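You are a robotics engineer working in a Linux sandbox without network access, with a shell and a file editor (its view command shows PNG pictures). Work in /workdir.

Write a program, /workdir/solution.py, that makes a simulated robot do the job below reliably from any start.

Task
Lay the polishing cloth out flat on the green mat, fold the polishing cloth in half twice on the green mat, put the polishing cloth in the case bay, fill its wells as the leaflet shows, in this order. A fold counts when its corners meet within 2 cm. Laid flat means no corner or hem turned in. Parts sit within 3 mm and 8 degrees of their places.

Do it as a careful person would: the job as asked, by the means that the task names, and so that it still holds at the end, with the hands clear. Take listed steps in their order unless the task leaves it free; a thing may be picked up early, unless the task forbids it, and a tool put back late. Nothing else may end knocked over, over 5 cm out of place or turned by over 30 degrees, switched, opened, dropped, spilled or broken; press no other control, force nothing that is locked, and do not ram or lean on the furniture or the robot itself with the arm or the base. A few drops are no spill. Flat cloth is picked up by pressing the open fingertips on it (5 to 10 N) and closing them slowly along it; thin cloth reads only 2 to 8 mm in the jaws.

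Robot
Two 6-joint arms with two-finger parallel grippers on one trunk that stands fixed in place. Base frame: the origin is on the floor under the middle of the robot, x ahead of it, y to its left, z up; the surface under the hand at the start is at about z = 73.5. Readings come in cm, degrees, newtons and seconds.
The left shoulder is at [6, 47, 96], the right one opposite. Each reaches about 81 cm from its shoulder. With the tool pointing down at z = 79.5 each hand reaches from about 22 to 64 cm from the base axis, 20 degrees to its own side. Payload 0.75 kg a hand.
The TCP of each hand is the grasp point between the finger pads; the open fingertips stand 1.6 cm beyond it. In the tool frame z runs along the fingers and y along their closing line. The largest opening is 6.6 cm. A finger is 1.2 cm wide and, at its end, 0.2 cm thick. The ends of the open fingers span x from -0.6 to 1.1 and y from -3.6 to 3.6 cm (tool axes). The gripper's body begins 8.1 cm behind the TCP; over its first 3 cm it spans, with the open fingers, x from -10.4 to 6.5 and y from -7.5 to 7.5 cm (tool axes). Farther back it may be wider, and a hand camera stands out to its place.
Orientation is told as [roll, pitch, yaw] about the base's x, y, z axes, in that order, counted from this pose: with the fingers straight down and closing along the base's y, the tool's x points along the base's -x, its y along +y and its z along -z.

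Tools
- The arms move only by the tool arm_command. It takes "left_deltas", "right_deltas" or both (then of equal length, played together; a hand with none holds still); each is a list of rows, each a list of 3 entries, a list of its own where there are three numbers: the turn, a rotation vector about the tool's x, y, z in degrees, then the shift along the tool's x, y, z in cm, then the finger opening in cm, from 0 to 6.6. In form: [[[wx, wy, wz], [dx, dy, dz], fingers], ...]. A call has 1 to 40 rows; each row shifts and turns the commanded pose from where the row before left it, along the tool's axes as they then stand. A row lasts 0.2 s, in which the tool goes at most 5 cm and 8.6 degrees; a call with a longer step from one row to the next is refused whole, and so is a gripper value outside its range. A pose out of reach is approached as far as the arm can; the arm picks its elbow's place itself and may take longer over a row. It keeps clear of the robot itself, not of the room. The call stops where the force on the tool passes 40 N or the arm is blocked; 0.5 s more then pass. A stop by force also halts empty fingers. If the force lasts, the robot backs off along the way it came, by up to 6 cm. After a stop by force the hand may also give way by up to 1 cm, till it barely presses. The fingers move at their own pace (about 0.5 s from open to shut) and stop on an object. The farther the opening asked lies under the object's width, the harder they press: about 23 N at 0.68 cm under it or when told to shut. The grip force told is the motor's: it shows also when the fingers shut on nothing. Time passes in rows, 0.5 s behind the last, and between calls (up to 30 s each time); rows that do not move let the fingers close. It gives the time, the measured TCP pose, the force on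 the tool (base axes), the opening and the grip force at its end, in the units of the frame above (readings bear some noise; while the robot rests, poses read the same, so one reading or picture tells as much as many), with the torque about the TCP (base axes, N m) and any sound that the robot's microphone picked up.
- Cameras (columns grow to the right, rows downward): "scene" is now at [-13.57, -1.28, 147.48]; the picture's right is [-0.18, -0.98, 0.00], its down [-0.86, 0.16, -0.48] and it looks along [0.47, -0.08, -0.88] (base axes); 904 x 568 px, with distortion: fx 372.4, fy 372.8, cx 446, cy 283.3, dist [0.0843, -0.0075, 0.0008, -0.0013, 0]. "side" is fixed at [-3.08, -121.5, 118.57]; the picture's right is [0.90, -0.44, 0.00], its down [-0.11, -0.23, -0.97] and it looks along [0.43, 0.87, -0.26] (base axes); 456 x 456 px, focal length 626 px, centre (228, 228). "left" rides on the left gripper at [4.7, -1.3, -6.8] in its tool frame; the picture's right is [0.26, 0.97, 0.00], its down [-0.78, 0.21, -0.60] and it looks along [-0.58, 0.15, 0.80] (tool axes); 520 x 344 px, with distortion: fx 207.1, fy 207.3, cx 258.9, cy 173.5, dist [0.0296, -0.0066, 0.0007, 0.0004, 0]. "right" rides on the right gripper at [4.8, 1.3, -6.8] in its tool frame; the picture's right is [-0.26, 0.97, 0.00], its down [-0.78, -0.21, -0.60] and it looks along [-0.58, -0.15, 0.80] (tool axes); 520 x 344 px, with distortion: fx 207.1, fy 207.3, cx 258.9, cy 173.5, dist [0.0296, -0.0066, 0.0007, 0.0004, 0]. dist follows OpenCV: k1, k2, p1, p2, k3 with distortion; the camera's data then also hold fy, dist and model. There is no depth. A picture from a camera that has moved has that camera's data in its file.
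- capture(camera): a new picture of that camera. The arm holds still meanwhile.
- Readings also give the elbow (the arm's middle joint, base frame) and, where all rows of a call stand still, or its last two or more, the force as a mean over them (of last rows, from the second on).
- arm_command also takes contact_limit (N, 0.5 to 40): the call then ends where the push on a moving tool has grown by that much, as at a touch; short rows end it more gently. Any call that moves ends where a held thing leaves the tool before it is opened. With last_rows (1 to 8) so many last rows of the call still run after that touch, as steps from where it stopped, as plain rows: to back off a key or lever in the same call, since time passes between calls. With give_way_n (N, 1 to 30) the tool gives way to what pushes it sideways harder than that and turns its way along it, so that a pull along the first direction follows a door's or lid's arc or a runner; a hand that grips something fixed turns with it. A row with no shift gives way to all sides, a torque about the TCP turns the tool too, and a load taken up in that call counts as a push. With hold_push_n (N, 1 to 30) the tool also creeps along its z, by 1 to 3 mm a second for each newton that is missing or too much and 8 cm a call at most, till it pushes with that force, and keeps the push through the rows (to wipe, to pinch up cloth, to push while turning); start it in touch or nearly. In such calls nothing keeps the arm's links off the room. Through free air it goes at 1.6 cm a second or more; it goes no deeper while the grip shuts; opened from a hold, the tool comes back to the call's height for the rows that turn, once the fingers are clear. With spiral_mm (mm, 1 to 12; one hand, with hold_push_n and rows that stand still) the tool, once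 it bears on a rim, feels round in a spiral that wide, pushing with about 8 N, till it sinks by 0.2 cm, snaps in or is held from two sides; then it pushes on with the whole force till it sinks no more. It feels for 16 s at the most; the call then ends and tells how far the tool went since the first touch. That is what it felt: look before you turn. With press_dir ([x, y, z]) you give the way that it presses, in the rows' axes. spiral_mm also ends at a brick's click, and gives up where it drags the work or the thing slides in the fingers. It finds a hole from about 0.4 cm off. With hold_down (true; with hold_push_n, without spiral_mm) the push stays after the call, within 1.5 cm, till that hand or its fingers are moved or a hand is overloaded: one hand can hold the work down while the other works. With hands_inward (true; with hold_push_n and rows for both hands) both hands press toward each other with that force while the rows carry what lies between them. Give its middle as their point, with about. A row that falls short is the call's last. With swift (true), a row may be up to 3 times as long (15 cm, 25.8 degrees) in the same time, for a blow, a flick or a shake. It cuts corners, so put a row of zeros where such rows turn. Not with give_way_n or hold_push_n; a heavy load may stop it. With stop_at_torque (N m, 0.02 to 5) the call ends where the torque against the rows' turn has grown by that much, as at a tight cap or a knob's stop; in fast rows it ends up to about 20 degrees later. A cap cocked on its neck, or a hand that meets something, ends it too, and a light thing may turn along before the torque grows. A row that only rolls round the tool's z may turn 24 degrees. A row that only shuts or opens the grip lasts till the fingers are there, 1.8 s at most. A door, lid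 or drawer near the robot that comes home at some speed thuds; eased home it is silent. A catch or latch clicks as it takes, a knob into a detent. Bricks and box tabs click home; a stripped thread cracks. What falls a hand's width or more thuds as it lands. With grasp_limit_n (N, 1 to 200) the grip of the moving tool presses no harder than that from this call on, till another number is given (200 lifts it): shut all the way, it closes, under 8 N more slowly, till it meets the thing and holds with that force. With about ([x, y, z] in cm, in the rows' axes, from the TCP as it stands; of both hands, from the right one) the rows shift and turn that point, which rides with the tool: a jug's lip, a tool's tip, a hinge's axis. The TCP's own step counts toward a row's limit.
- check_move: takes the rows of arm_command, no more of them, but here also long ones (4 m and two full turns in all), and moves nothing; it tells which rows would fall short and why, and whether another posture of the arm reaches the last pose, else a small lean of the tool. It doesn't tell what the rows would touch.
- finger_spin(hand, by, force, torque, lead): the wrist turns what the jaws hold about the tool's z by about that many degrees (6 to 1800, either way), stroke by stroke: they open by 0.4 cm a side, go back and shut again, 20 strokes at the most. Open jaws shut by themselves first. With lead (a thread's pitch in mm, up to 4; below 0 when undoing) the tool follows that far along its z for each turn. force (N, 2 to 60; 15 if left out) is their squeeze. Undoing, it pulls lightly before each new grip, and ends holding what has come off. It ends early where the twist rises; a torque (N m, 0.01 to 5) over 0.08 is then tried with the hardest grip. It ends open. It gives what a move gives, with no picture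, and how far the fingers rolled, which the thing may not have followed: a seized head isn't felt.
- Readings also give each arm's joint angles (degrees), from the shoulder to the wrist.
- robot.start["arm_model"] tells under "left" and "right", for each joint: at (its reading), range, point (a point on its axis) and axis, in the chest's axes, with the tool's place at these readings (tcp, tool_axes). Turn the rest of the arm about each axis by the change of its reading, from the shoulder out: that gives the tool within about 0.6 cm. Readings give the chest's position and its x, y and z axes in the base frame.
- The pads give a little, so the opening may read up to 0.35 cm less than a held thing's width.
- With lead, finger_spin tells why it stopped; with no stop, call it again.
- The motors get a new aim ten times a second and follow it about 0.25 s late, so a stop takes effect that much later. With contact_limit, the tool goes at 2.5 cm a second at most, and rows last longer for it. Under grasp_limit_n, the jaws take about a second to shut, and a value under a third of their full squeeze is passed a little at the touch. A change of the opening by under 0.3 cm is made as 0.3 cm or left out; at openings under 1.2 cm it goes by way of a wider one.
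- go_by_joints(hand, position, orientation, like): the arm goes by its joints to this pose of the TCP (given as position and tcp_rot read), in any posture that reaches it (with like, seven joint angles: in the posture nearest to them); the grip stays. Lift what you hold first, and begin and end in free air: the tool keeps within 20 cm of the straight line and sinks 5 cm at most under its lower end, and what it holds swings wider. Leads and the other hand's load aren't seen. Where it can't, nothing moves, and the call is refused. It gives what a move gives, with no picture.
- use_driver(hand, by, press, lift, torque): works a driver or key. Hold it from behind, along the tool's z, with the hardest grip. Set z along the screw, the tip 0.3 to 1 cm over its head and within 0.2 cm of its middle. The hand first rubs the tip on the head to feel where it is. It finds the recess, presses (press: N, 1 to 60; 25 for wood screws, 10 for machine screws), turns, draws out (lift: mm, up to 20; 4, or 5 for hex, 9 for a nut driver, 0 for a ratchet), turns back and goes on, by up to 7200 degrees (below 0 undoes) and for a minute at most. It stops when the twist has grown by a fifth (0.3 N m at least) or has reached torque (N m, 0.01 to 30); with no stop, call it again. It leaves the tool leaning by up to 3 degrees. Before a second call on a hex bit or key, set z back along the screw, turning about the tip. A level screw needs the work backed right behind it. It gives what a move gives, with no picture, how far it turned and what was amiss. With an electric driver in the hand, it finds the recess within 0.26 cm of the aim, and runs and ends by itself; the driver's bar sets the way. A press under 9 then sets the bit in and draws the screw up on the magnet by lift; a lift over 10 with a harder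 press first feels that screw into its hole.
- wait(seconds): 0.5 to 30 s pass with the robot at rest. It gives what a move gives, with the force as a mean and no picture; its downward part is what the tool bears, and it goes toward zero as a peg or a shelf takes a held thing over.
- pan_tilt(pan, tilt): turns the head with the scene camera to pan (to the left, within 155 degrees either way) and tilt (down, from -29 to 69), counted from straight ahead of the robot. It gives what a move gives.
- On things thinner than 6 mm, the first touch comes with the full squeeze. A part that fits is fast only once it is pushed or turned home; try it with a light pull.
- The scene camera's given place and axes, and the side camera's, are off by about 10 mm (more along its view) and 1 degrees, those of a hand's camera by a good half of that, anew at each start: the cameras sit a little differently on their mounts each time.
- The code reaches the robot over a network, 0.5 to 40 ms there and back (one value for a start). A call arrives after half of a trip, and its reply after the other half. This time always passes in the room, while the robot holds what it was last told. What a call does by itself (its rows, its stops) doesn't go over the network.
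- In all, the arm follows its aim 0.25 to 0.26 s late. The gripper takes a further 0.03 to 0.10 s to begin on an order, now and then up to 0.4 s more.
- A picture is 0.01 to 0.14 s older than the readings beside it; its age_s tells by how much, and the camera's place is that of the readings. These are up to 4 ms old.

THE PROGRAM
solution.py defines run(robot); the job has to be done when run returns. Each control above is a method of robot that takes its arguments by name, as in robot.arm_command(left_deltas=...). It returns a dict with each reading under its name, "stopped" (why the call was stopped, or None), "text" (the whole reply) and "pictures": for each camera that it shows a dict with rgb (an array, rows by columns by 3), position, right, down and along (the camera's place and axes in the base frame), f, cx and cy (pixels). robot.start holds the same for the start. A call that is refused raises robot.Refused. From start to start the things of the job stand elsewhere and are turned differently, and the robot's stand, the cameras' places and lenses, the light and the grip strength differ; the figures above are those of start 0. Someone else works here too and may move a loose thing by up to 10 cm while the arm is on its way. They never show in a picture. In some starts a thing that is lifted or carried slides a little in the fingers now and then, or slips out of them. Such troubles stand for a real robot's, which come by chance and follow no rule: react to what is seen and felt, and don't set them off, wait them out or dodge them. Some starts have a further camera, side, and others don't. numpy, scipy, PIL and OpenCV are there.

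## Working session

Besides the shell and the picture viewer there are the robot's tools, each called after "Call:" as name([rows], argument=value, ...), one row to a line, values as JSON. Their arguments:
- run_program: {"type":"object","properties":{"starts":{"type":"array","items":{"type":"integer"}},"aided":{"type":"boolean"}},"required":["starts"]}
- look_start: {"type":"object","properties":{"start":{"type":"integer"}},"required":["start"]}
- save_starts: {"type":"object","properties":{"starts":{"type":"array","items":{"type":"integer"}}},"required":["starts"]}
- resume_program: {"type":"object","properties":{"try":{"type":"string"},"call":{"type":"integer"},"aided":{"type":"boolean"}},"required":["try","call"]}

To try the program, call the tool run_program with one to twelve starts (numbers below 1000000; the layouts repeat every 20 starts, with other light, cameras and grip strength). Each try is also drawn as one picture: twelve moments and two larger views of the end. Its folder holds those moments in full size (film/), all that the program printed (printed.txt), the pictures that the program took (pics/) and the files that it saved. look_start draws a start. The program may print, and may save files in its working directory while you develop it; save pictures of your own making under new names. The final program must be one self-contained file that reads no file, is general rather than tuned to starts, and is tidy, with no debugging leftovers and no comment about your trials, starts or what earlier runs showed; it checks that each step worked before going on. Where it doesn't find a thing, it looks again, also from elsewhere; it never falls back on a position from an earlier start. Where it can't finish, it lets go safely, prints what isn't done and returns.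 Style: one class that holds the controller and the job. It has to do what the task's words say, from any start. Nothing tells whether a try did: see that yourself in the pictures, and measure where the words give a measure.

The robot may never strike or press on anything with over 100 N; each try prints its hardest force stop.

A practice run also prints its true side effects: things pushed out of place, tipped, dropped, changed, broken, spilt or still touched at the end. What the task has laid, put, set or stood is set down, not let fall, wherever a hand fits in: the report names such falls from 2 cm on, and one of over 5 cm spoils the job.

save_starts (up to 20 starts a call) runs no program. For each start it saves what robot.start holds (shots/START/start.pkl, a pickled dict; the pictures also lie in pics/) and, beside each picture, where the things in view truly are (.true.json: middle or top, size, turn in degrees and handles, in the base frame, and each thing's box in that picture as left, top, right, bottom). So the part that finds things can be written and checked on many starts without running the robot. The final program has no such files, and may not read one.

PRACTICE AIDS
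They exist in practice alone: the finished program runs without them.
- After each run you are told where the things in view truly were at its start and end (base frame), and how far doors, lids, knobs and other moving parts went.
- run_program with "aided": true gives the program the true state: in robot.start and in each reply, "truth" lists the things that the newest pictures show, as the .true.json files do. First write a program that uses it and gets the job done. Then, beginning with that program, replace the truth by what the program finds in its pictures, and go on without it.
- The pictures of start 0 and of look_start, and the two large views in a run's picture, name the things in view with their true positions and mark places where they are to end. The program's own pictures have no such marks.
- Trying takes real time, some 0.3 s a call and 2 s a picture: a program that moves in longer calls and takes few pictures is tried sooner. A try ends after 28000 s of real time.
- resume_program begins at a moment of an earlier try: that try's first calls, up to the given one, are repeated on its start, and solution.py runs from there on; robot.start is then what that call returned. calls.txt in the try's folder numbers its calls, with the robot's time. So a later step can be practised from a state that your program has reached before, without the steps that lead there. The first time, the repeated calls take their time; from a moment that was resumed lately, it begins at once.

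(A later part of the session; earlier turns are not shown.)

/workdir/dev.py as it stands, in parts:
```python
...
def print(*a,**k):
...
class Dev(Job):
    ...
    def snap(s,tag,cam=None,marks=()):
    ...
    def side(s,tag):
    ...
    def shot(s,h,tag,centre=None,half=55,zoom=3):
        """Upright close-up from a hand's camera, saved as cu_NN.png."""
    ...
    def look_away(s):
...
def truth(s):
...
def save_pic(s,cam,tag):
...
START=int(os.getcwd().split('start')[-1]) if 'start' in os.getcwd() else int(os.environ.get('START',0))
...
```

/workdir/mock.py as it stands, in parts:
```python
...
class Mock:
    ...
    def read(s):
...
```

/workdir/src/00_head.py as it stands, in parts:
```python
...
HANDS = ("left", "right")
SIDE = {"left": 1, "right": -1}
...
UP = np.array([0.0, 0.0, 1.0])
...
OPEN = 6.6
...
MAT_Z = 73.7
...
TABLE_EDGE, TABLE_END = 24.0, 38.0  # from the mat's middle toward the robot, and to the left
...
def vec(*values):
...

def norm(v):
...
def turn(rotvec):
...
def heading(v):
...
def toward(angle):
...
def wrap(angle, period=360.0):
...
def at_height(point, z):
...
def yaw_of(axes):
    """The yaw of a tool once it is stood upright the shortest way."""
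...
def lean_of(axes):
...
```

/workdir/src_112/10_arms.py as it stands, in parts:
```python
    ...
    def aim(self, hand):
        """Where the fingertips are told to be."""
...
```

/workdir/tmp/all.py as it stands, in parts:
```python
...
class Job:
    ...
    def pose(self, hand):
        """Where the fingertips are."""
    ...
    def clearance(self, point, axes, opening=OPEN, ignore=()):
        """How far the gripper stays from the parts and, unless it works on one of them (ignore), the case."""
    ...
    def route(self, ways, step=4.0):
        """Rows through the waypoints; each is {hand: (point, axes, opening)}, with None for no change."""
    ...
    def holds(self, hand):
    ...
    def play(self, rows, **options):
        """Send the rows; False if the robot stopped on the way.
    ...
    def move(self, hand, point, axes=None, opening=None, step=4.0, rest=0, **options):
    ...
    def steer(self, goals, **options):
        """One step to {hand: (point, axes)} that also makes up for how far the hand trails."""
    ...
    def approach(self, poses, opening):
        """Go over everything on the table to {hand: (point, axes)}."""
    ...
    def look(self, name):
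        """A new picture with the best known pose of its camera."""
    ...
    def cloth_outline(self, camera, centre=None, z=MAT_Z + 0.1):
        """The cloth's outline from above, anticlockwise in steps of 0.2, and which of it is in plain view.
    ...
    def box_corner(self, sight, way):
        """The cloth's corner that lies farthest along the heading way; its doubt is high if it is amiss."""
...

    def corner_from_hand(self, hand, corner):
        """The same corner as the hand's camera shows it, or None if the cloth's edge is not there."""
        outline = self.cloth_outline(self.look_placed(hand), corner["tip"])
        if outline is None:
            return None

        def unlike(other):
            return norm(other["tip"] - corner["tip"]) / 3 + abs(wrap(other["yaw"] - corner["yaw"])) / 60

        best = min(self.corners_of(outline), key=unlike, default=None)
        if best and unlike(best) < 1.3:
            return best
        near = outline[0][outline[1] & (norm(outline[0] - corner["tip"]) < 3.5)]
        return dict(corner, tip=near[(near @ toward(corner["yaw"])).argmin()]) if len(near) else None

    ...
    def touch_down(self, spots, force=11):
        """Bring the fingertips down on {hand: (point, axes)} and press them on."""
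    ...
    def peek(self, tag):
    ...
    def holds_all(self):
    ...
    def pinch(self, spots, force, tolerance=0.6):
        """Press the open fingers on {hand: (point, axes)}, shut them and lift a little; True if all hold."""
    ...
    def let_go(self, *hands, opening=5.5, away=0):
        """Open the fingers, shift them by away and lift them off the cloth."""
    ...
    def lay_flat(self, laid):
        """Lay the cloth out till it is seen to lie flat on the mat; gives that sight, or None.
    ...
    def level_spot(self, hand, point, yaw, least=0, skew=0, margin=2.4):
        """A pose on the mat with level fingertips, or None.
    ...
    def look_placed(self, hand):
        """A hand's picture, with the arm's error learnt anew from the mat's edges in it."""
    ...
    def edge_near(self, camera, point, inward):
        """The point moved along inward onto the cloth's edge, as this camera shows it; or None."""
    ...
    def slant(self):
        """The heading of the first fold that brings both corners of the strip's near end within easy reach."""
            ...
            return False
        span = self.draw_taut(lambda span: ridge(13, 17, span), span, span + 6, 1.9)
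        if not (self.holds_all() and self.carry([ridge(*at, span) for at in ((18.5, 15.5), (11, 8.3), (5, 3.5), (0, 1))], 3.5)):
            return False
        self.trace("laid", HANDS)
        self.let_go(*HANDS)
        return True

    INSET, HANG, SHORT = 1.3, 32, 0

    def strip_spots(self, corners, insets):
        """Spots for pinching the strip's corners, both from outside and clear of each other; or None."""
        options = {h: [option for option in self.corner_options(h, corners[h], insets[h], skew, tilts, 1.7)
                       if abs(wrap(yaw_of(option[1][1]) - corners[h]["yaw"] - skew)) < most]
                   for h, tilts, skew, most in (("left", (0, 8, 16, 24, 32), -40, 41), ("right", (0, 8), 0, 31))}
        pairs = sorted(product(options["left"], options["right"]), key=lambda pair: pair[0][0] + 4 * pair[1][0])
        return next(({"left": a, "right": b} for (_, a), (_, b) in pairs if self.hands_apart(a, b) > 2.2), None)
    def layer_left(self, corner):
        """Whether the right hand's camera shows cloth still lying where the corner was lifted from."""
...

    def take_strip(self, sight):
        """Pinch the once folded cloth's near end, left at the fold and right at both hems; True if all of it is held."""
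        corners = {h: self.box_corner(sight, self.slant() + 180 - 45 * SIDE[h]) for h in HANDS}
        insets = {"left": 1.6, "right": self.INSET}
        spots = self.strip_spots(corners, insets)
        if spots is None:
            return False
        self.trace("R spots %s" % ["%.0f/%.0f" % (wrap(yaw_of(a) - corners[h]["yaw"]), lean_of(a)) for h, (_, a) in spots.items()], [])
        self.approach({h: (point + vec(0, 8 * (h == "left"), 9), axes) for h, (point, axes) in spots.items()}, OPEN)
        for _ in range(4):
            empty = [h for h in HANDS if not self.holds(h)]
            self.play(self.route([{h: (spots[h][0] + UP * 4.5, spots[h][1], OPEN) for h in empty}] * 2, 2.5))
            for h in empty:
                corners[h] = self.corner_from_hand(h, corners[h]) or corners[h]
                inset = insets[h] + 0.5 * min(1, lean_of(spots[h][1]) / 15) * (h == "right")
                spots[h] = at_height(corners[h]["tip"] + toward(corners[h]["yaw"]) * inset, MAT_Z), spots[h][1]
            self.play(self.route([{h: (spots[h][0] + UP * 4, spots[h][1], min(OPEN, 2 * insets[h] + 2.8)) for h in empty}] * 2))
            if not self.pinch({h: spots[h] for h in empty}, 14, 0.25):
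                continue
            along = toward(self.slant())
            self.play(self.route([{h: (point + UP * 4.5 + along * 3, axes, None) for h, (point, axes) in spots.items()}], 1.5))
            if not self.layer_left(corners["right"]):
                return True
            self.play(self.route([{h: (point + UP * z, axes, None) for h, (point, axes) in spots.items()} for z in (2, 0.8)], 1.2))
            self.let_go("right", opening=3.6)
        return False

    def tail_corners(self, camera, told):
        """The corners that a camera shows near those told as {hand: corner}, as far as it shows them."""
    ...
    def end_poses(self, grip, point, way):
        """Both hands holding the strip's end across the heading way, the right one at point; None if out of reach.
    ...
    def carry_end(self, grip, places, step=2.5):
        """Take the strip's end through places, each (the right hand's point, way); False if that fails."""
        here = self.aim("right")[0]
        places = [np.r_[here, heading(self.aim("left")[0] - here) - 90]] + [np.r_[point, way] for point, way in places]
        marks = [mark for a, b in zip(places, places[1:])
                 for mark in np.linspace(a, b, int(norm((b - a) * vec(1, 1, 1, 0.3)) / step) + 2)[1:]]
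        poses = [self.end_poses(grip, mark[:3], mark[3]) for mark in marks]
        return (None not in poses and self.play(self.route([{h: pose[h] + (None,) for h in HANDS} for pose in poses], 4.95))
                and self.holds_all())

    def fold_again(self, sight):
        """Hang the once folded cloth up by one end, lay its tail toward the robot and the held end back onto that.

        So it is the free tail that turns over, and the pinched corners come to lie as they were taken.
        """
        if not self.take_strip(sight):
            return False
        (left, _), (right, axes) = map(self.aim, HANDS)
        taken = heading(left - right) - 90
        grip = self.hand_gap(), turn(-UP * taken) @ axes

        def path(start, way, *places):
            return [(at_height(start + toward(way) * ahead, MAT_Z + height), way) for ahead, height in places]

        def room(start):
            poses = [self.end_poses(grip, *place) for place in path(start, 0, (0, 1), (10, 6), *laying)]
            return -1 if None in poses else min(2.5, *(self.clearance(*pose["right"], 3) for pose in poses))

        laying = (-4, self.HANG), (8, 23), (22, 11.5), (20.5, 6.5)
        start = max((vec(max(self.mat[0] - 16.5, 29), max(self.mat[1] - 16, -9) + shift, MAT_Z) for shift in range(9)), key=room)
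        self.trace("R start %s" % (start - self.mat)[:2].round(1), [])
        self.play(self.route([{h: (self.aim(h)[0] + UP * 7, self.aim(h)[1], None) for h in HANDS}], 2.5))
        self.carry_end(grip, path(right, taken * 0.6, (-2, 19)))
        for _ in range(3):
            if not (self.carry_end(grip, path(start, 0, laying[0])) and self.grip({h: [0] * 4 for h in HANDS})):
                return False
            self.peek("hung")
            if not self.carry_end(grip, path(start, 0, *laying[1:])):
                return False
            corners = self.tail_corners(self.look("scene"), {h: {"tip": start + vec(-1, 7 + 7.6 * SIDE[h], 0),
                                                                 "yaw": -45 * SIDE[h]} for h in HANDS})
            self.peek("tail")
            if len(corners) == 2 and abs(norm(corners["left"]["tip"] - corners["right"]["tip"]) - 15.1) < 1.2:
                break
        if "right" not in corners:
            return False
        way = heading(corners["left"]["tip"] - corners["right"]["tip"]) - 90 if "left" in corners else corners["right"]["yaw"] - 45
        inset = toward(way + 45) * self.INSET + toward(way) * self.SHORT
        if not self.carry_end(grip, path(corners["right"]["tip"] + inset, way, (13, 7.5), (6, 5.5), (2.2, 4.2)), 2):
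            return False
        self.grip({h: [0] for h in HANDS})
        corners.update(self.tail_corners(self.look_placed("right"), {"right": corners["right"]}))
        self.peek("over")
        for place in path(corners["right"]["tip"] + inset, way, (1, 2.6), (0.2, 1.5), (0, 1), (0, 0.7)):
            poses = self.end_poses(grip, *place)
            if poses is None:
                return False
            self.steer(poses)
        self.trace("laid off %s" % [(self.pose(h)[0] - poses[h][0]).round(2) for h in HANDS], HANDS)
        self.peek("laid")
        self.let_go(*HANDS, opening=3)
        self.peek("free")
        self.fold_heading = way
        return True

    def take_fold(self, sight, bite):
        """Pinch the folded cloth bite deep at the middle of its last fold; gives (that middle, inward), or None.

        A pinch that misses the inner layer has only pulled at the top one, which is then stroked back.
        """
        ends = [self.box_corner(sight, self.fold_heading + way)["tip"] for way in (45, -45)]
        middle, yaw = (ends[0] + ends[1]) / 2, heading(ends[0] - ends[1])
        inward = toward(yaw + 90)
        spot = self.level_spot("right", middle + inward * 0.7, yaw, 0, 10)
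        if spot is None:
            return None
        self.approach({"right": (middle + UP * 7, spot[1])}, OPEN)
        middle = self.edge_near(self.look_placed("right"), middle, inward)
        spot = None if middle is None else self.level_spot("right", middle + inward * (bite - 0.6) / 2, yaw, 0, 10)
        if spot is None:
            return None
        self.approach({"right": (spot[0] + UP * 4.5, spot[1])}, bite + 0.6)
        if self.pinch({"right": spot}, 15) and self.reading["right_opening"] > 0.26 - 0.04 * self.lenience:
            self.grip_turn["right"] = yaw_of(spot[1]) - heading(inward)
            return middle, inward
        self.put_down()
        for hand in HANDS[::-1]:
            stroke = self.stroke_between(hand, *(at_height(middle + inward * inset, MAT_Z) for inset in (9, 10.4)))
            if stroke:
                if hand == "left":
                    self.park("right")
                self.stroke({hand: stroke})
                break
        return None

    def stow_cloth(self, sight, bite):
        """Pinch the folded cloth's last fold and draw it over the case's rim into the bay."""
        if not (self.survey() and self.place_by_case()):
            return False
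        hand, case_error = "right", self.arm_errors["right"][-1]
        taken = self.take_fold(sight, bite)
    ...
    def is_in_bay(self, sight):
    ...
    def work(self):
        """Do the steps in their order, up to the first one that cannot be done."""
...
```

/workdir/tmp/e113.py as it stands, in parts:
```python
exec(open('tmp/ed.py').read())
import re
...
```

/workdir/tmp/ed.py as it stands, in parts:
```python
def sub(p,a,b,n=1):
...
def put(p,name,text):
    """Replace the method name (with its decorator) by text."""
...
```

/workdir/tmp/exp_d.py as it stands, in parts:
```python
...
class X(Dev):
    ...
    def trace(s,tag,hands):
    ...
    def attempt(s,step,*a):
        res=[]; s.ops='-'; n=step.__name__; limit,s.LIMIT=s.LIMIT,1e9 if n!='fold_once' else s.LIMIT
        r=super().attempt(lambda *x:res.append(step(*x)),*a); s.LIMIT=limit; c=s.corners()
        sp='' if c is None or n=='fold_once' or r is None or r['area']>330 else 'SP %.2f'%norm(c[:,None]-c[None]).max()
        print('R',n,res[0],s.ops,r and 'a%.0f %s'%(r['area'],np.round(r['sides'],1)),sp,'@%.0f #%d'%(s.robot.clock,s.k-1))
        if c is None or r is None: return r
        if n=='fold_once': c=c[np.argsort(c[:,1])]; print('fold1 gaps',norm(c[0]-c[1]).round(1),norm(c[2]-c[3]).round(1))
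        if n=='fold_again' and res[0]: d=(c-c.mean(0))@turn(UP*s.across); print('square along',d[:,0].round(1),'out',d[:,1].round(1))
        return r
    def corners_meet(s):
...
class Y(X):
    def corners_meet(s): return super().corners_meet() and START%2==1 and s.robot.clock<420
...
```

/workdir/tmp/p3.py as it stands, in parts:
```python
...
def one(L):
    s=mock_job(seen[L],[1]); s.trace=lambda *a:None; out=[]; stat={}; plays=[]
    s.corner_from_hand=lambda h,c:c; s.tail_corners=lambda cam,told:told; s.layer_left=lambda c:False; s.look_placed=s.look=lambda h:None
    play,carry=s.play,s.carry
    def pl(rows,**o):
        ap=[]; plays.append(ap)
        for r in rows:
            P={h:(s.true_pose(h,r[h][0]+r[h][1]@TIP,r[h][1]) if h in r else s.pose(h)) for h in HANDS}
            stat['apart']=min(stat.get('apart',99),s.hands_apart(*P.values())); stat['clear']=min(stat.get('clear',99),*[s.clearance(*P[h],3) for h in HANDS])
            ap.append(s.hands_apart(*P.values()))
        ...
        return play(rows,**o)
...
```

View /workdir/tmp/m.png

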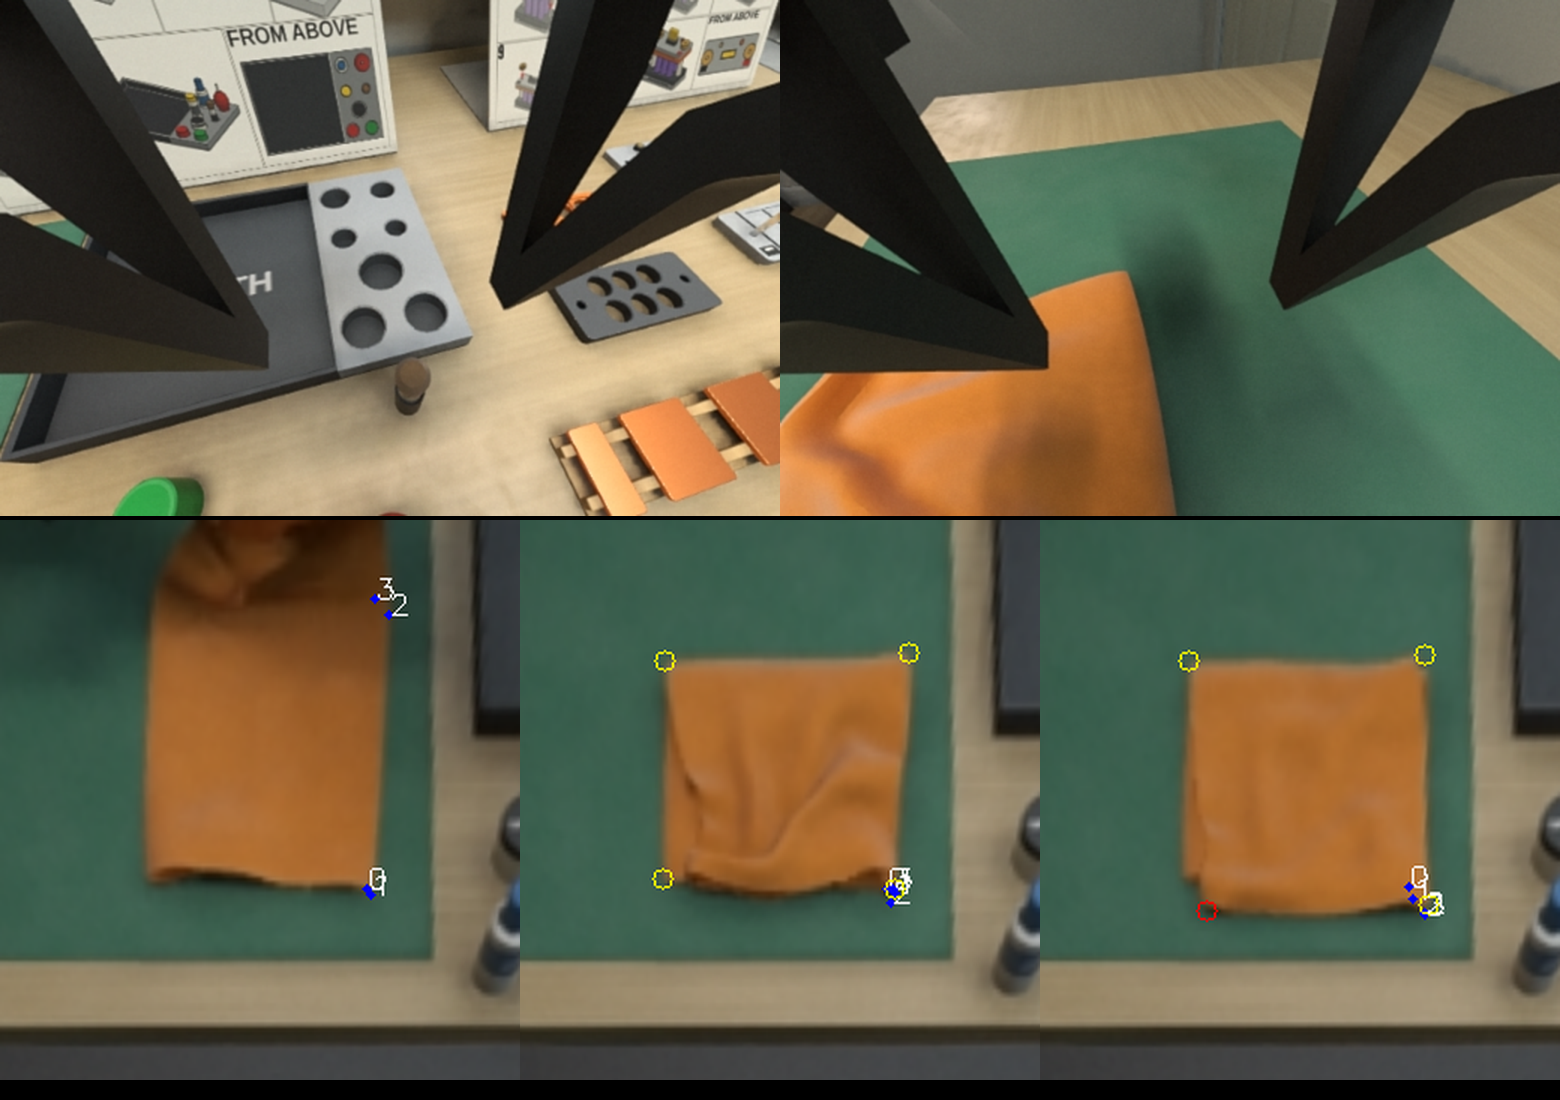

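```bash
cd /workdir; cp -r src src_113; cat > tmp/e1.py <<'E'
exec(open('tmp/ed.py').read())
sub('CS','def corner_from_hand(self, hand, corner):','def corner_from_hand(self, hand, corner, z=MAT_Z + 0.1):')
sub('CS','outline = self.cloth_outline(self.look_placed(hand), corner["tip"])\n        if outline is None:\n            return None\n\n        def unlike','outline = self.cloth_outline(self.look_placed(hand), corner["tip"], z)\n        if outline is None:\n            return None\n\n        def unlike')
sub('FO','INSET, HANG, SHORT = 1.3, 32, 0','INSET, ACROSS, SHORT, SOLO = 1.1, 0.6, 0, False')
put('FO','take_strip','''    def take_hems(self, corner, axes):
        """Pinch both hem corners at the strip's end with the right hand; gives the place, or None if one stays behind."""
        point = corner["tip"]
        for _ in range(4):
            self.approach({"right": (at_height(point, MAT_Z + 4.5), axes)}, OPEN)
            corner = self.corner_from_hand("right", corner, MAT_Z + 0.3) or corner
            point = at_height(corner["tip"] + toward(corner["yaw"]) * (self.INSET + min(0.5, lean_of(axes) / 30)), MAT_Z)
            self.approach({"right": (point + UP * 4, axes)}, 5)
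            if self.pinch({"right": (point, axes)}, 14, 0.25):
                self.move("right", point + UP * 4.5 + toward(self.slant()) * 3, step=1.5)
                missed = self.layer_left(corner)
                self.move("right", point + UP * (0.8 if missed else 2), step=1.2)
                if not missed:
                    return point
                self.let_go("right", opening=3.6)
        return None

    def take_ridge(self, corner, axes):
        """Pinch the end of the strip's fold with the left hand, right on its edge so that both layers hang alike."""
        point, along = corner["tip"], toward(self.slant())
        self.approach({"left": (at_height(point, MAT_Z + 9) + vec(0, 8, 0), axes)}, OPEN)
        for more in (0, 0.3, 0.6, 0.9):
            self.play(self.route([{"left": (at_height(point, MAT_Z + 4.5), axes, OPEN)}] * 2, 2.5))
            corner = self.corner_from_hand("left", corner, MAT_Z + 0.6) or corner
            point = at_height(corner["tip"] + along * 1.3 + np.cross(along, UP) * (self.ACROSS + more), MAT_Z + 0.2)
            self.trace("R fold corner %s at %s" % ((corner["tip"] - self.mat)[:2].round(1), (point - self.mat)[:2].round(1)), [])
            self.play(self.route([{"left": (point + UP * 4, axes, 5.4)}] * 2))
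            if self.SOLO or self.pinch({"left": (point, axes)}, 14, 0.25):
                return point
        return None

    def take_strip(self, sight):
        """Pinch the once folded cloth's near end at its hems and its fold; gives how far apart the hands are, or None."""
        corners = {h: self.box_corner(sight, self.slant() + 180 - 45 * SIDE[h]) for h in HANDS}
        spots = self.strip_spots(corners, {"left": 1.2, "right": self.INSET})
        if spots is None:
            return None
        self.trace("R spots %s scene fold %s" % (["%.0f/%.0f" % (wrap(yaw_of(a) - corners[h]["yaw"]), lean_of(a)) for h, (_, a) in spots.items()], (corners["left"]["tip"] - self.mat)[:2].round(1)), [])
        right = self.take_hems(corners["right"], spots["right"][1])
        left = None if right is None else self.take_ridge(corners["left"], spots["left"][1])
        return None if left is None else norm(left - right)
''')
put('FO','fold_again','''    def fold_again(self, sight):
        """Hang the once folded cloth up by one end, draw its tail over the table's edge and lay the held end back on it.

        So it is the free tail that turns over, and the pinched corners come to lie as they were taken.
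        """
        span = self.take_strip(sight)
        if span is None:
            return False
        (left, _), (right, axes) = map(self.aim, HANDS)
        taken = heading(left - right) - 90
        grip = span, turn(-UP * taken) @ axes

        def path(start, way, *places):
            return [(at_height(start + toward(way) * ahead, MAT_Z + height), way) for ahead, height in places]

        def room(start):
            poses = [self.end_poses(grip, *place) for place in path(start, 0, (0, 1), (10, 6), *laying)]
            parts = [start[1] - foot[1] - 4.5 for foot, _ in self.places.values()]
            return -1 if None in poses else min(2.5, *parts, *(self.clearance(*pose["right"], 3) for pose in poses))

        near = max(self.mat[0] - 16.5, 29)
        brink = self.mat[0] - TABLE_EDGE - 4 - near
        laying = (brink + 8, 33), (brink, 33), (brink, 21), (brink + 12, 11), (14, 11), (22, 12.5), (21, 6.5)
        start = max((vec(near, max(self.mat[1] - 15.5, -9) + shift, MAT_Z) for shift in range(9)), key=room)
        self.trace("R start %s span %.1f" % ((start - self.mat)[:2].round(1), span), [])
        self.play(self.route([{h: (self.aim(h)[0] + UP * 7, self.aim(h)[1], None) for h in HANDS}], 2.5))
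        self.carry_end(grip, path(right, taken * 0.6, (-2, 19)))
        if not (self.carry_end(grip, path(start, 0, *laying[:2])) and self.grip({h: [self.opening[h]] * 4 for h in HANDS})):
            return False
        self.peek("hung")
        if not self.carry_end(grip, path(start, 0, *laying[2:]), 2):
            return False
        corners = self.tail_corners(self.look("scene"), {h: {"tip": start + vec(0, 6.8 + 7.6 * SIDE[h], 0),
                                                             "yaw": -45 * SIDE[h]} for h in HANDS})
        self.peek("tail")
        if "right" not in corners:
            return False
        way = heading(corners["left"]["tip"] - corners["right"]["tip"]) - 90 if "left" in corners else corners["right"]["yaw"] - 45
        inset = toward(way + 45) * self.INSET + toward(way) * self.SHORT
        if not self.carry_end(grip, path(corners["right"]["tip"] + inset, way, (13, 7.5), (6, 5.5), (2.2, 4.2)), 2):
            return False
        self.grip({h: [self.opening[h]] for h in HANDS})
        corners.update(self.tail_corners(self.look_placed("right"), {"right": corners["right"]}))
        self.peek("over")
        for place in path(corners["right"]["tip"] + inset, way, (1, 2.6), (0.2, 1.5), (0, 1), (0, 0.7)):
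            poses = self.end_poses(grip, *place)
            if poses is None:
                return False
            self.steer(poses)
        self.trace("laid off %s" % [(self.pose(h)[0] - poses[h][0]).round(2) for h in HANDS], HANDS)
        self.peek("laid")
        self.let_go(*HANDS, opening=3)
        self.peek("free")
        self.fold_heading = way
        return True
''')
sub('FO','''                and self.holds_all())

    def fold_again''','''                and (self.holds_all() or self.SOLO))

    def fold_again''')
put('FO','take_fold','''    def take_fold(self, sight, bite):
        """Pinch the folded cloth bite deep at the middle of its last fold; gives (that middle, inward), or None.

        One fingertip pins the layers while the other, a little lower, sweeps the fold up against it.
        """
        ends = [self.box_corner(sight, self.fold_heading + way)["tip"] for way in (45, -45)]
        middle, yaw = (ends[0] + ends[1]) / 2, heading(ends[0] - ends[1])
        inward = toward(yaw + 90)
        spot = self.level_spot("right", middle, yaw, 0, 10)
        if spot is None:
            return None
        self.approach({"right": (middle + UP * 7, spot[1])}, OPEN)
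        middle = self.edge_near(self.look_placed("right"), middle, inward)
        spot = None if middle is None else self.level_spot("right", middle + inward * (bite - 2.3), yaw, 0, 10)
        if spot is None:
            return None
        point, axes = spot[0], turn(toward(yaw) * self.ROLL) @ spot[1]
        self.approach({"right": (point + UP * 4.5, axes)}, 4.6)
        self.touch_down({"right": (point, axes)}, 11)
        self.trace("down off %s" % (self.pose("right")[0] - point).round(2), ["right"])
        self.peek("sweep")
        aimed, turned = self.aim("right")
        sweep = [{"right": (aimed + inward * (4.6 - gap) / 2, turned, gap)} for gap in (3.8, 3, 2.2, 1.4, 0, 0)]
        self.play(self.route(sweep))
        self.peek("swept")
        self.move("right", point + inward * 2.3 + UP * 3, axes, 0, 0.8, 1)
        self.trace("pinch", ["right"])
        self.peek("raised")
        if not self.holds("right"):
            return None
        self.grip_turn["right"] = yaw_of(axes) - heading(inward)
        return middle, inward

    ROLL = 4
''')
E
python3 tmp/e1.py; python3 - <<'E'
import numpy as np
exec(open('/workdir/src/00_head.py').read())
# outer finger = -inward side; yaw 90 -> inward = -x, outer at +x
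print(turn(toward(90)*4)@vec(2.3,0,0))
E
cat tmp/exp_d.py | sed -n 1,60p; sed -n '/def place_by_case/,/^$/p' src/*.py
```

```text
[ 2.29439732e+00  3.43065476e-19 -1.60439890e-01]
import sys; sys.path.insert(0,'/workdir')
from dev import *
from dev import print
import traceback
class Timeout(Exception): pass
class X(Dev):
    LIMIT=720
    across=0
    def see_cloth(s):
        if s.robot.clock>s.LIMIT: raise Timeout()
        s.sight=super().see_cloth(); return s.sight
    def is_flat(s,sight,lenience=0):
        r=super().is_flat(sight,lenience)
        if r: report(s,'flat@%.0f'%s.robot.clock,sight)
        return r
    def trace(s,tag,hands):
        super().trace(tag,hands)
        if tag.startswith('hang '): s.span=tag.split()[1]
        if tag=='pinch': s.ops='/'.join('%.2f'%s.reading[h+'_opening'] for h in hands)
    def draw_out(s,sight): print('R draw'); return super().draw_out(sight)
    def open_strip(s,sight): print('R unfold-strip'); return super().open_strip(sight)
    def open_square(s,sight): s.ops='-'; super().open_square(sight); print('R unfold-square',s.ops,'@%.0f'%s.robot.clock)
    def lay_out(s,c,way): s.span='-'; r=super().lay_out(c,way); print('R',('AB'[int(r>0)] if r else 'AB'[int(way>0)]+'-fail')+'@%.0f%s/%s'%(s.robot.clock,'(b)' if r and r!=way else '',s.span)); return r
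    def spread_sides(s,sight): print('R spread'); return super().spread_sides(sight)
    def pull_corners(s,sight): print('R pull'); return super().pull_corners(sight)
    def attempt(s,step,*a):
        res=[]; s.ops='-'; n=step.__name__; limit,s.LIMIT=s.LIMIT,1e9 if n!='fold_once' else s.LIMIT
        r=super().attempt(lambda *x:res.append(step(*x)),*a); s.LIMIT=limit; c=s.corners()
        sp='' if c is None or n=='fold_once' or r is None or r['area']>330 else 'SP %.2f'%norm(c[:,None]-c[None]).max()
        print('R',n,res[0],s.ops,r and 'a%.0f %s'%(r['area'],np.round(r['sides'],1)),sp,'@%.0f #%d'%(s.robot.clock,s.k-1))
        if c is None or r is None: return r
        if n=='fold_once': c=c[np.argsort(c[:,1])]; print('fold1 gaps',norm(c[0]-c[1]).round(1),norm(c[2]-c[3]).round(1))
        if n=='fold_again' and res[0]: d=(c-c.mean(0))@turn(UP*s.across); print('square along',d[:,0].round(1),'out',d[:,1].round(1))
        return r
    def corners_meet(s):
        r=super().corners_meet(); save_pic(s,s.last_camera,'bay%02d'%s.k); print('R MEET',r); return r
    def release_part(s):
        super().release_part(); cam=s.look('right')
        pickle.dump((s.name,dict(cam,rgb=np.clip(cam['rgb'],0,255).astype(np.uint8)),{k:v for k,v in s.__dict__.items() if k not in('robot','last_camera','sight','scene_cam') and not callable(v)},s.robot.truth),open(f'rel_{len(glob.glob("rel_*.pkl")):02d}.pkl','wb'))
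    def fill_well(s,name):
        s.name=name; s.LIMIT=1e9; t=s.robot.clock; r=super().fill_well(name); s.park(); cam=s.snap(name)
        ts=[t for t in s.robot.truth or [] if t['name']==(name if 'filter' not in name else 'colour filter')]
        tt=min(ts,key=lambda t:norm((np.array(t['centre'])+s.offset()-s.seat(name))[:2])) if ts else None
        print('R part',name,r,'%.0fs'%(s.robot.clock-t),'true foot',tt and (tt['foot_top_z'][0],tt['tilt']))
        return r
class Y(X):
    def corners_meet(s): return super().corners_meet() and START%2==1 and s.robot.clock<420
def run(robot):
    s=Dev(robot); s.__class__=Y
    try: s.work()
    except Timeout: print('R timeout')
    except Exception: print(traceback.format_exc())
    finally: s.held=None; s.look_away()
    def place_by_case(self):
        """Look at the case with the right hand to learn that arm's error there; False if it does not show."""
        for x, y, z in ((-13, -8, 90), (-15, -3, 93), (-11, -13, 88)):
            point = self.in_case(x, y, z)
            axes = self.leaning("right", point, 0)
            if axes is not None:
                self.approach({"right": (point, axes)}, None)
                if self.look_at_case((18, 9, 4, 2), (1, 1, 0.6, 1.5, 1.5, 2)):
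                    return True
        return False
```

```bash
cd /workdir; sed -i 's/s.corner_from_hand=lambda h,c:c/s.corner_from_hand=lambda h,c,z=0:c/' tmp/p3.py; time python3 tmp/p3.py 2>&1 | cut -c1-260; cat > tmp/exp_i.py <<'E'
exec(open('/workdir/tmp/exp_d.py').read().split('class Y')[0])
VAR={}
class Z(X):
    LIMIT=215
    def pairs(s):
        c=truth(s); return None if c is None else (c-s.mat)[s.order]
    def trace(s,tag,hands):
        if tag=='pinch' and getattr(s,'inF2',0): print('R p',*['%s%.2f'%(h[0],s.reading[h+'_opening']) for h in hands])
        super().trace(tag,hands)
    def layer_left(s,corner):
        hand='right'; s.grip({hand:[0]}); op=s.reading[hand+'_opening']; r=super().layer_left(corner); save_pic(s,s.look(hand),'left%d'%s.robot.n); s.shot(hand,'%d pinch %.2f'%(START,op),half=150)
        c=s.pairs(); p=s.pose(hand)[0]-s.mat
        ok=c is None or "mock" in os.getcwd() or (c[:2,2].min()>p[2]-2 and norm(c[:2]-p).max()<3.2)
        print('R both',ok,'%.2f'%op); print('held',None if c is None else (c[:2]-p).round(1).tolist()); return not ok
    def take_ridge(s,*a):
        r=super().take_ridge(*a); s.shot('left','%d L %.2f'%(START,s.reading['left_opening']),half=110); return r
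    def peek(s,tag):
        if tag in('sweep','swept','raised'): s.shot('right','%d %s %.2f'%(START,tag,s.reading['right_opening']),half=110)
        if tag=='raised': print('TRUE raised',s.pairs().round(2).tolist())
        if tag in('hung','tail','over','laid','free'):
            if tag in('over','laid','free'): s.shot('right','%d %s %.2f'%(START,tag,s.reading['right_opening']),half=150)
            if tag=='hung': s.side('hung%d'%s.k)
            if tag in('tail','laid'): s.snap(tag); c=s.corners(); c=None if c is None else (c-s.mat)[s.order]
            else: c=s.pairs()
            print('TRUE',tag,None if c is None else c.round(2).tolist(),(s.pose('right')[0]-s.mat).round(2),s.reading['right_opening'])
            if tag=='tail' and c is not None: print('R tail',(c[3]-c[2]).round(1),'held %.1f'%norm(c[0]-c[1]))
    def do_cloth(s):
        s.ACROSS,s.SOLO=VAR.get(START,(0.6,False))
        sight=s.lay_flat(0); s.LIMIT=1e9; s.fold_heading=-90; sight=s.attempt(s.fold_once,sight); s.inF2=1
        c=s.corners(); o=np.argsort(c[:,1]); s.order=np.r_[o[:2][np.argsort(c[o[:2],2])],o[2:][np.argsort(c[o[2:],2])]]; print('TRUE strip',(c-s.mat)[s.order].round(2).tolist())
        print('R var',s.ACROSS,s.SOLO,'gaps %.1f %.1f'%(norm(c[o[0]]-c[o[1]]),norm(c[o[2]]-c[o[3]])))
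        if 415<sight['area']<465: sight=s.attempt(s.fold_again,sight); print('TRUE end',(s.corners()-s.mat)[s.order].round(2).tolist())
        s.inF2=0
        if 190<sight['area']<275: sight=s.attempt(s.stow_cloth,sight,2.2); print('TRUE bay',(s.corners()-s.mat)[s.order].round(2).tolist()); s.is_in_bay(sight) and s.corners_meet()
        return False
def run(robot):
    s=Dev(robot); s.__class__=Z
    try: s.work()
    except Timeout: print('R timeout')
    except Exception: print(traceback.format_exc())
    finally: s.held=None; s.look_away()
for i,k in enumerate([760,762,764,766,767,770,771,773,776,777,778,779]): VAR[k]=((0.3,0.8)[i%2],i in (3,8))
E
cp tmp/exp_i.py solution.py; START=764 python3 mock.py 111_start704 3,4,4,4,4,4 2>&1 | tail -5; grep -a "^R\|Error\|Traceback" tmp/mock/log.txt | tail -20 | cut -c1-200
```

```text
L0  [53.  7.] | F1 True apart 6 clear 5 leanl 40 yawl 93 leanr 20 yawr 50 | H [ -5. -16.] F2 True apart 2.1 clear 2.0 leanl 43.1 yawl 79.4 leanr 28.0 yawr 62.6 | end [-16. -13.] ['-110/35', '49/0'] | stow 90/22 | 
L1  [53. 18.] | F1 True apart 9 clear 2 leanl 34 yawl 114 leanr 36 yawr 41 | H [ -6. -15.] F2 True apart 1.8 clear 1.0 leanl 37.8 yawl 83.8 leanr 46.0 yawr 45.1 | end [-16. -14.] ['-110/35', '46/18'] | stow None | 
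L2  [45. 12.] | F1 True apart 6 clear 5 leanl 28 yawl 100 leanr 20 yawr 42 | H [ -3. -15.] F2 True apart 1.7 clear 3.4 leanl 35.0 yawl 70.9 leanr 20.0 yawr 49.5 | end [-15. -16.] ['-109/32', '48/0'] | stow 90/16 | 
L3  [45.  6.] | F1 True apart 5 clear 4 leanl 34 yawl 89 leanr 20 yawr 46 | H [ -3. -16.] F2 True apart 1.7 clear 1.8 leanl 41.1 yawl 70.2 leanr 12.0 yawr 59.7 | end [-15. -15.] ['-110/35', '47/0'] | stow 90/4 | 
L4  [51.  3.] | F1 True apart 5 clear 5 leanl 46 yawl 140 leanr 20 yawr 51 | H [ -5. -16.] F2 True apart 2.1 clear 3.3 leanl 53.7 yawl 80.2 leanr 20.0 yawr 67.5 | end [-16. -12.] ['-110/35', '47/0'] | stow 90/12 | 
L5  [55. 17.] | F1 True apart 9 clear 1 leanl 50 yawl 113 leanr 44 yawr 42 | H [ -6. -15.] F2 False apart 2.0 clear 0.7 leanl 35.0 yawl 62.2 leanr 31.2 yawr 37.7 | 
L6  [46.  8.] | F1 True apart 5 clear 4 leanl 34 yawl 92 leanr 20 yawr 42 | H [ -4. -16.] F2 True apart 1.8 clear 2.2 leanl 36.5 yawl 71.5 leanr 14.0 yawr 56.1 | end [-16. -13.] ['-109/33', '48/0'] | stow 90/8 | 
L7  [49. -5.] | F1 True apart 5 clear 4 leanl 50 yawl 76 leanr 20 yawr 56 | H [ -4. -16.] F2 True apart 2.8 clear 3.4 leanl 44.3 yawl 74.7 leanr 24.0 yawr 76.9 | end [-16.  -4.] ['-110/35', '49/0'] | stow 90/16 | 
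L8  [48.  3.] | F1 True apart 5 clear 5 leanl 34 yawl 84 leanr 20 yawr 50 | H [ -4. -16.] F2 True apart 1.9 clear 2.9 leanl 41.9 yawl 72.6 leanr 10.0 yawr 65.9 | end [-16. -12.] ['-110/35', '47/0'] | stow 90/0 | 
L9  [43.  6.] | F1 True apart 5 clear 1 leanl 36 yawl 90 leanr 20 yawr 44 | H [ -1. -16.] F2 True apart 1.7 clear 1.0 leanl 37.4 yawl 72.1 leanr 26.0 yawr 59.1 | end [-13. -10.] ['-110/34', '47/0'] | stow 90/24 | 
L10 [45. 10.] | F1 True apart 6 clear 1 leanl 32 yawl 96 leanr 20 yawr 42 | H [ -3. -16.] F2 True apart 2.0 clear 0.5 leanl 36.5 yawl 71.8 leanr 24.0 yawr 53.5 | end [-15. -14.] ['-110/35', '48/0'] | stow 90/22 | 
L11 [50. 15.] | F1 True apart 7 clear 4 leanl 42 yawl 107 leanr 24 yawr 42 | H [ -6. -15.] F2 True apart 1.8 clear 2.8 leanl 45.1 yawl 82.3 leanr 28.0 yawr 47.5 | end [-16. -15.] ['-110/35', '47/0'] | stow 90/26 | 
L12 [51. 11.] | F1 True apart 6 clear 3 leanl 38 yawl 99 leanr 26 yawr 44 | H [ -5. -16.] F2 True apart 1.8 clear 1.2 leanl 42.2 yawl 77.9 leanr 30.0 yawr 55.3 | end [-16. -16.] ['-110/35', '47/2'] | stow 90/30 | 
L13 [52. 12.] | F1 True apart 7 clear 3 leanl 36 yawl 102 leanr 26 yawr 45 | H [ -6. -15.] F2 True apart 1.5 clear 1.9 leanl 39.6 yawl 79.0 leanr 32.0 yawr 53.8 | end [-16. -15.] ['-110/35', '48/2'] | stow 90/34 | 33: 1.5@4/10
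L14 [46. 17.] | F1 True apart 8 clear 3 leanl 28 yawl 110 leanr 26 yawr 38 | H [ -5. -15.] F2 True apart 1.6 clear 1.7 leanl 35.0 yawl 77.2 leanr 36.0 yawr 42.2 | end [-16. -13.] ['-110/35', '47/6'] | stow 90/42 | 
L15 [53. 11.] | F1 True apart 7 clear 3 leanl 36 yawl 100 leanr 28 yawr 47 | H [ -5. -16.] F2 True apart 1.7 clear 2.1 leanl 39.3 yawl 80.6 leanr 40.0 yawr 56.3 | end [-16. -12.] ['-110/35', '47/2'] | stow 80/38 | 
L16 [51.  7.] | F1 True apart 5 clear 5 leanl 40 yawl 91 leanr 20 yawr 48 | H [ -5. -16.] F2 True apart 1.9 clear 1.0 leanl 45.2 yawl 76.9 leanr 20.0 yawr 61.4 | end [-16. -15.] ['-110/35', '49/0'] | stow 90/12 | 
L17 [47.  6.] | F1 True apart 5 clear 5 leanl 30 yawl 89 leanr 20 yawr 47 | H [ -4. -16.] F2 True apart 1.9 clear 2.5 leanl 35.0 yawl 69.6 leanr 18.0 yawr 59.9 | end [-16. -12.] ['-109/32', '48/0'] | stow 90/10 | 
L18 [51.  2.] | F1 True apart 5 clear 5 leanl 42 yawl 84 leanr 20 yawr 52 | H [ -4. -16.] F2 True apart 2.2 clear 3.4 leanl 48.0 yawl 77.4 leanr 22.0 yawr 69.5 | end [-16. -11.] ['-110/35', '47/0'] | stow 90/16 | 
L19 [48.  1.] | F1 True apart 5 clear 5 leanl 44 yawl 81 leanr 20 yawr 52 | H [ -4. -16.] F2 True apart 2.0 clear 3.3 leanl 45.8 yawl 74.5 leanr 24.0 yawr 69.7 | end [-16. -10.] ['-110/35', '48/0'] | stow 90/18 | 
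86 calls; 43 lines
no traceback
R flat@3 a870 lnrf [29.7 29.6 29.1 29.4] diag [41.3 42. ] z [0.1 0.1 0.2 0.4] top 0.6 over -0.1 #0
R fold_once True 0.20/0.20 a443 [15.  30.3]  @29 #1
R var 0.3 False gaps 0.4 0.2
R p r0.20
R both True 0.20
R p l0.20
R fold_again False 0.20 a443 [15.  30.3]  @71 #2
real	0m26.547s
user	0m45.344s
sys	0m0.319s
```

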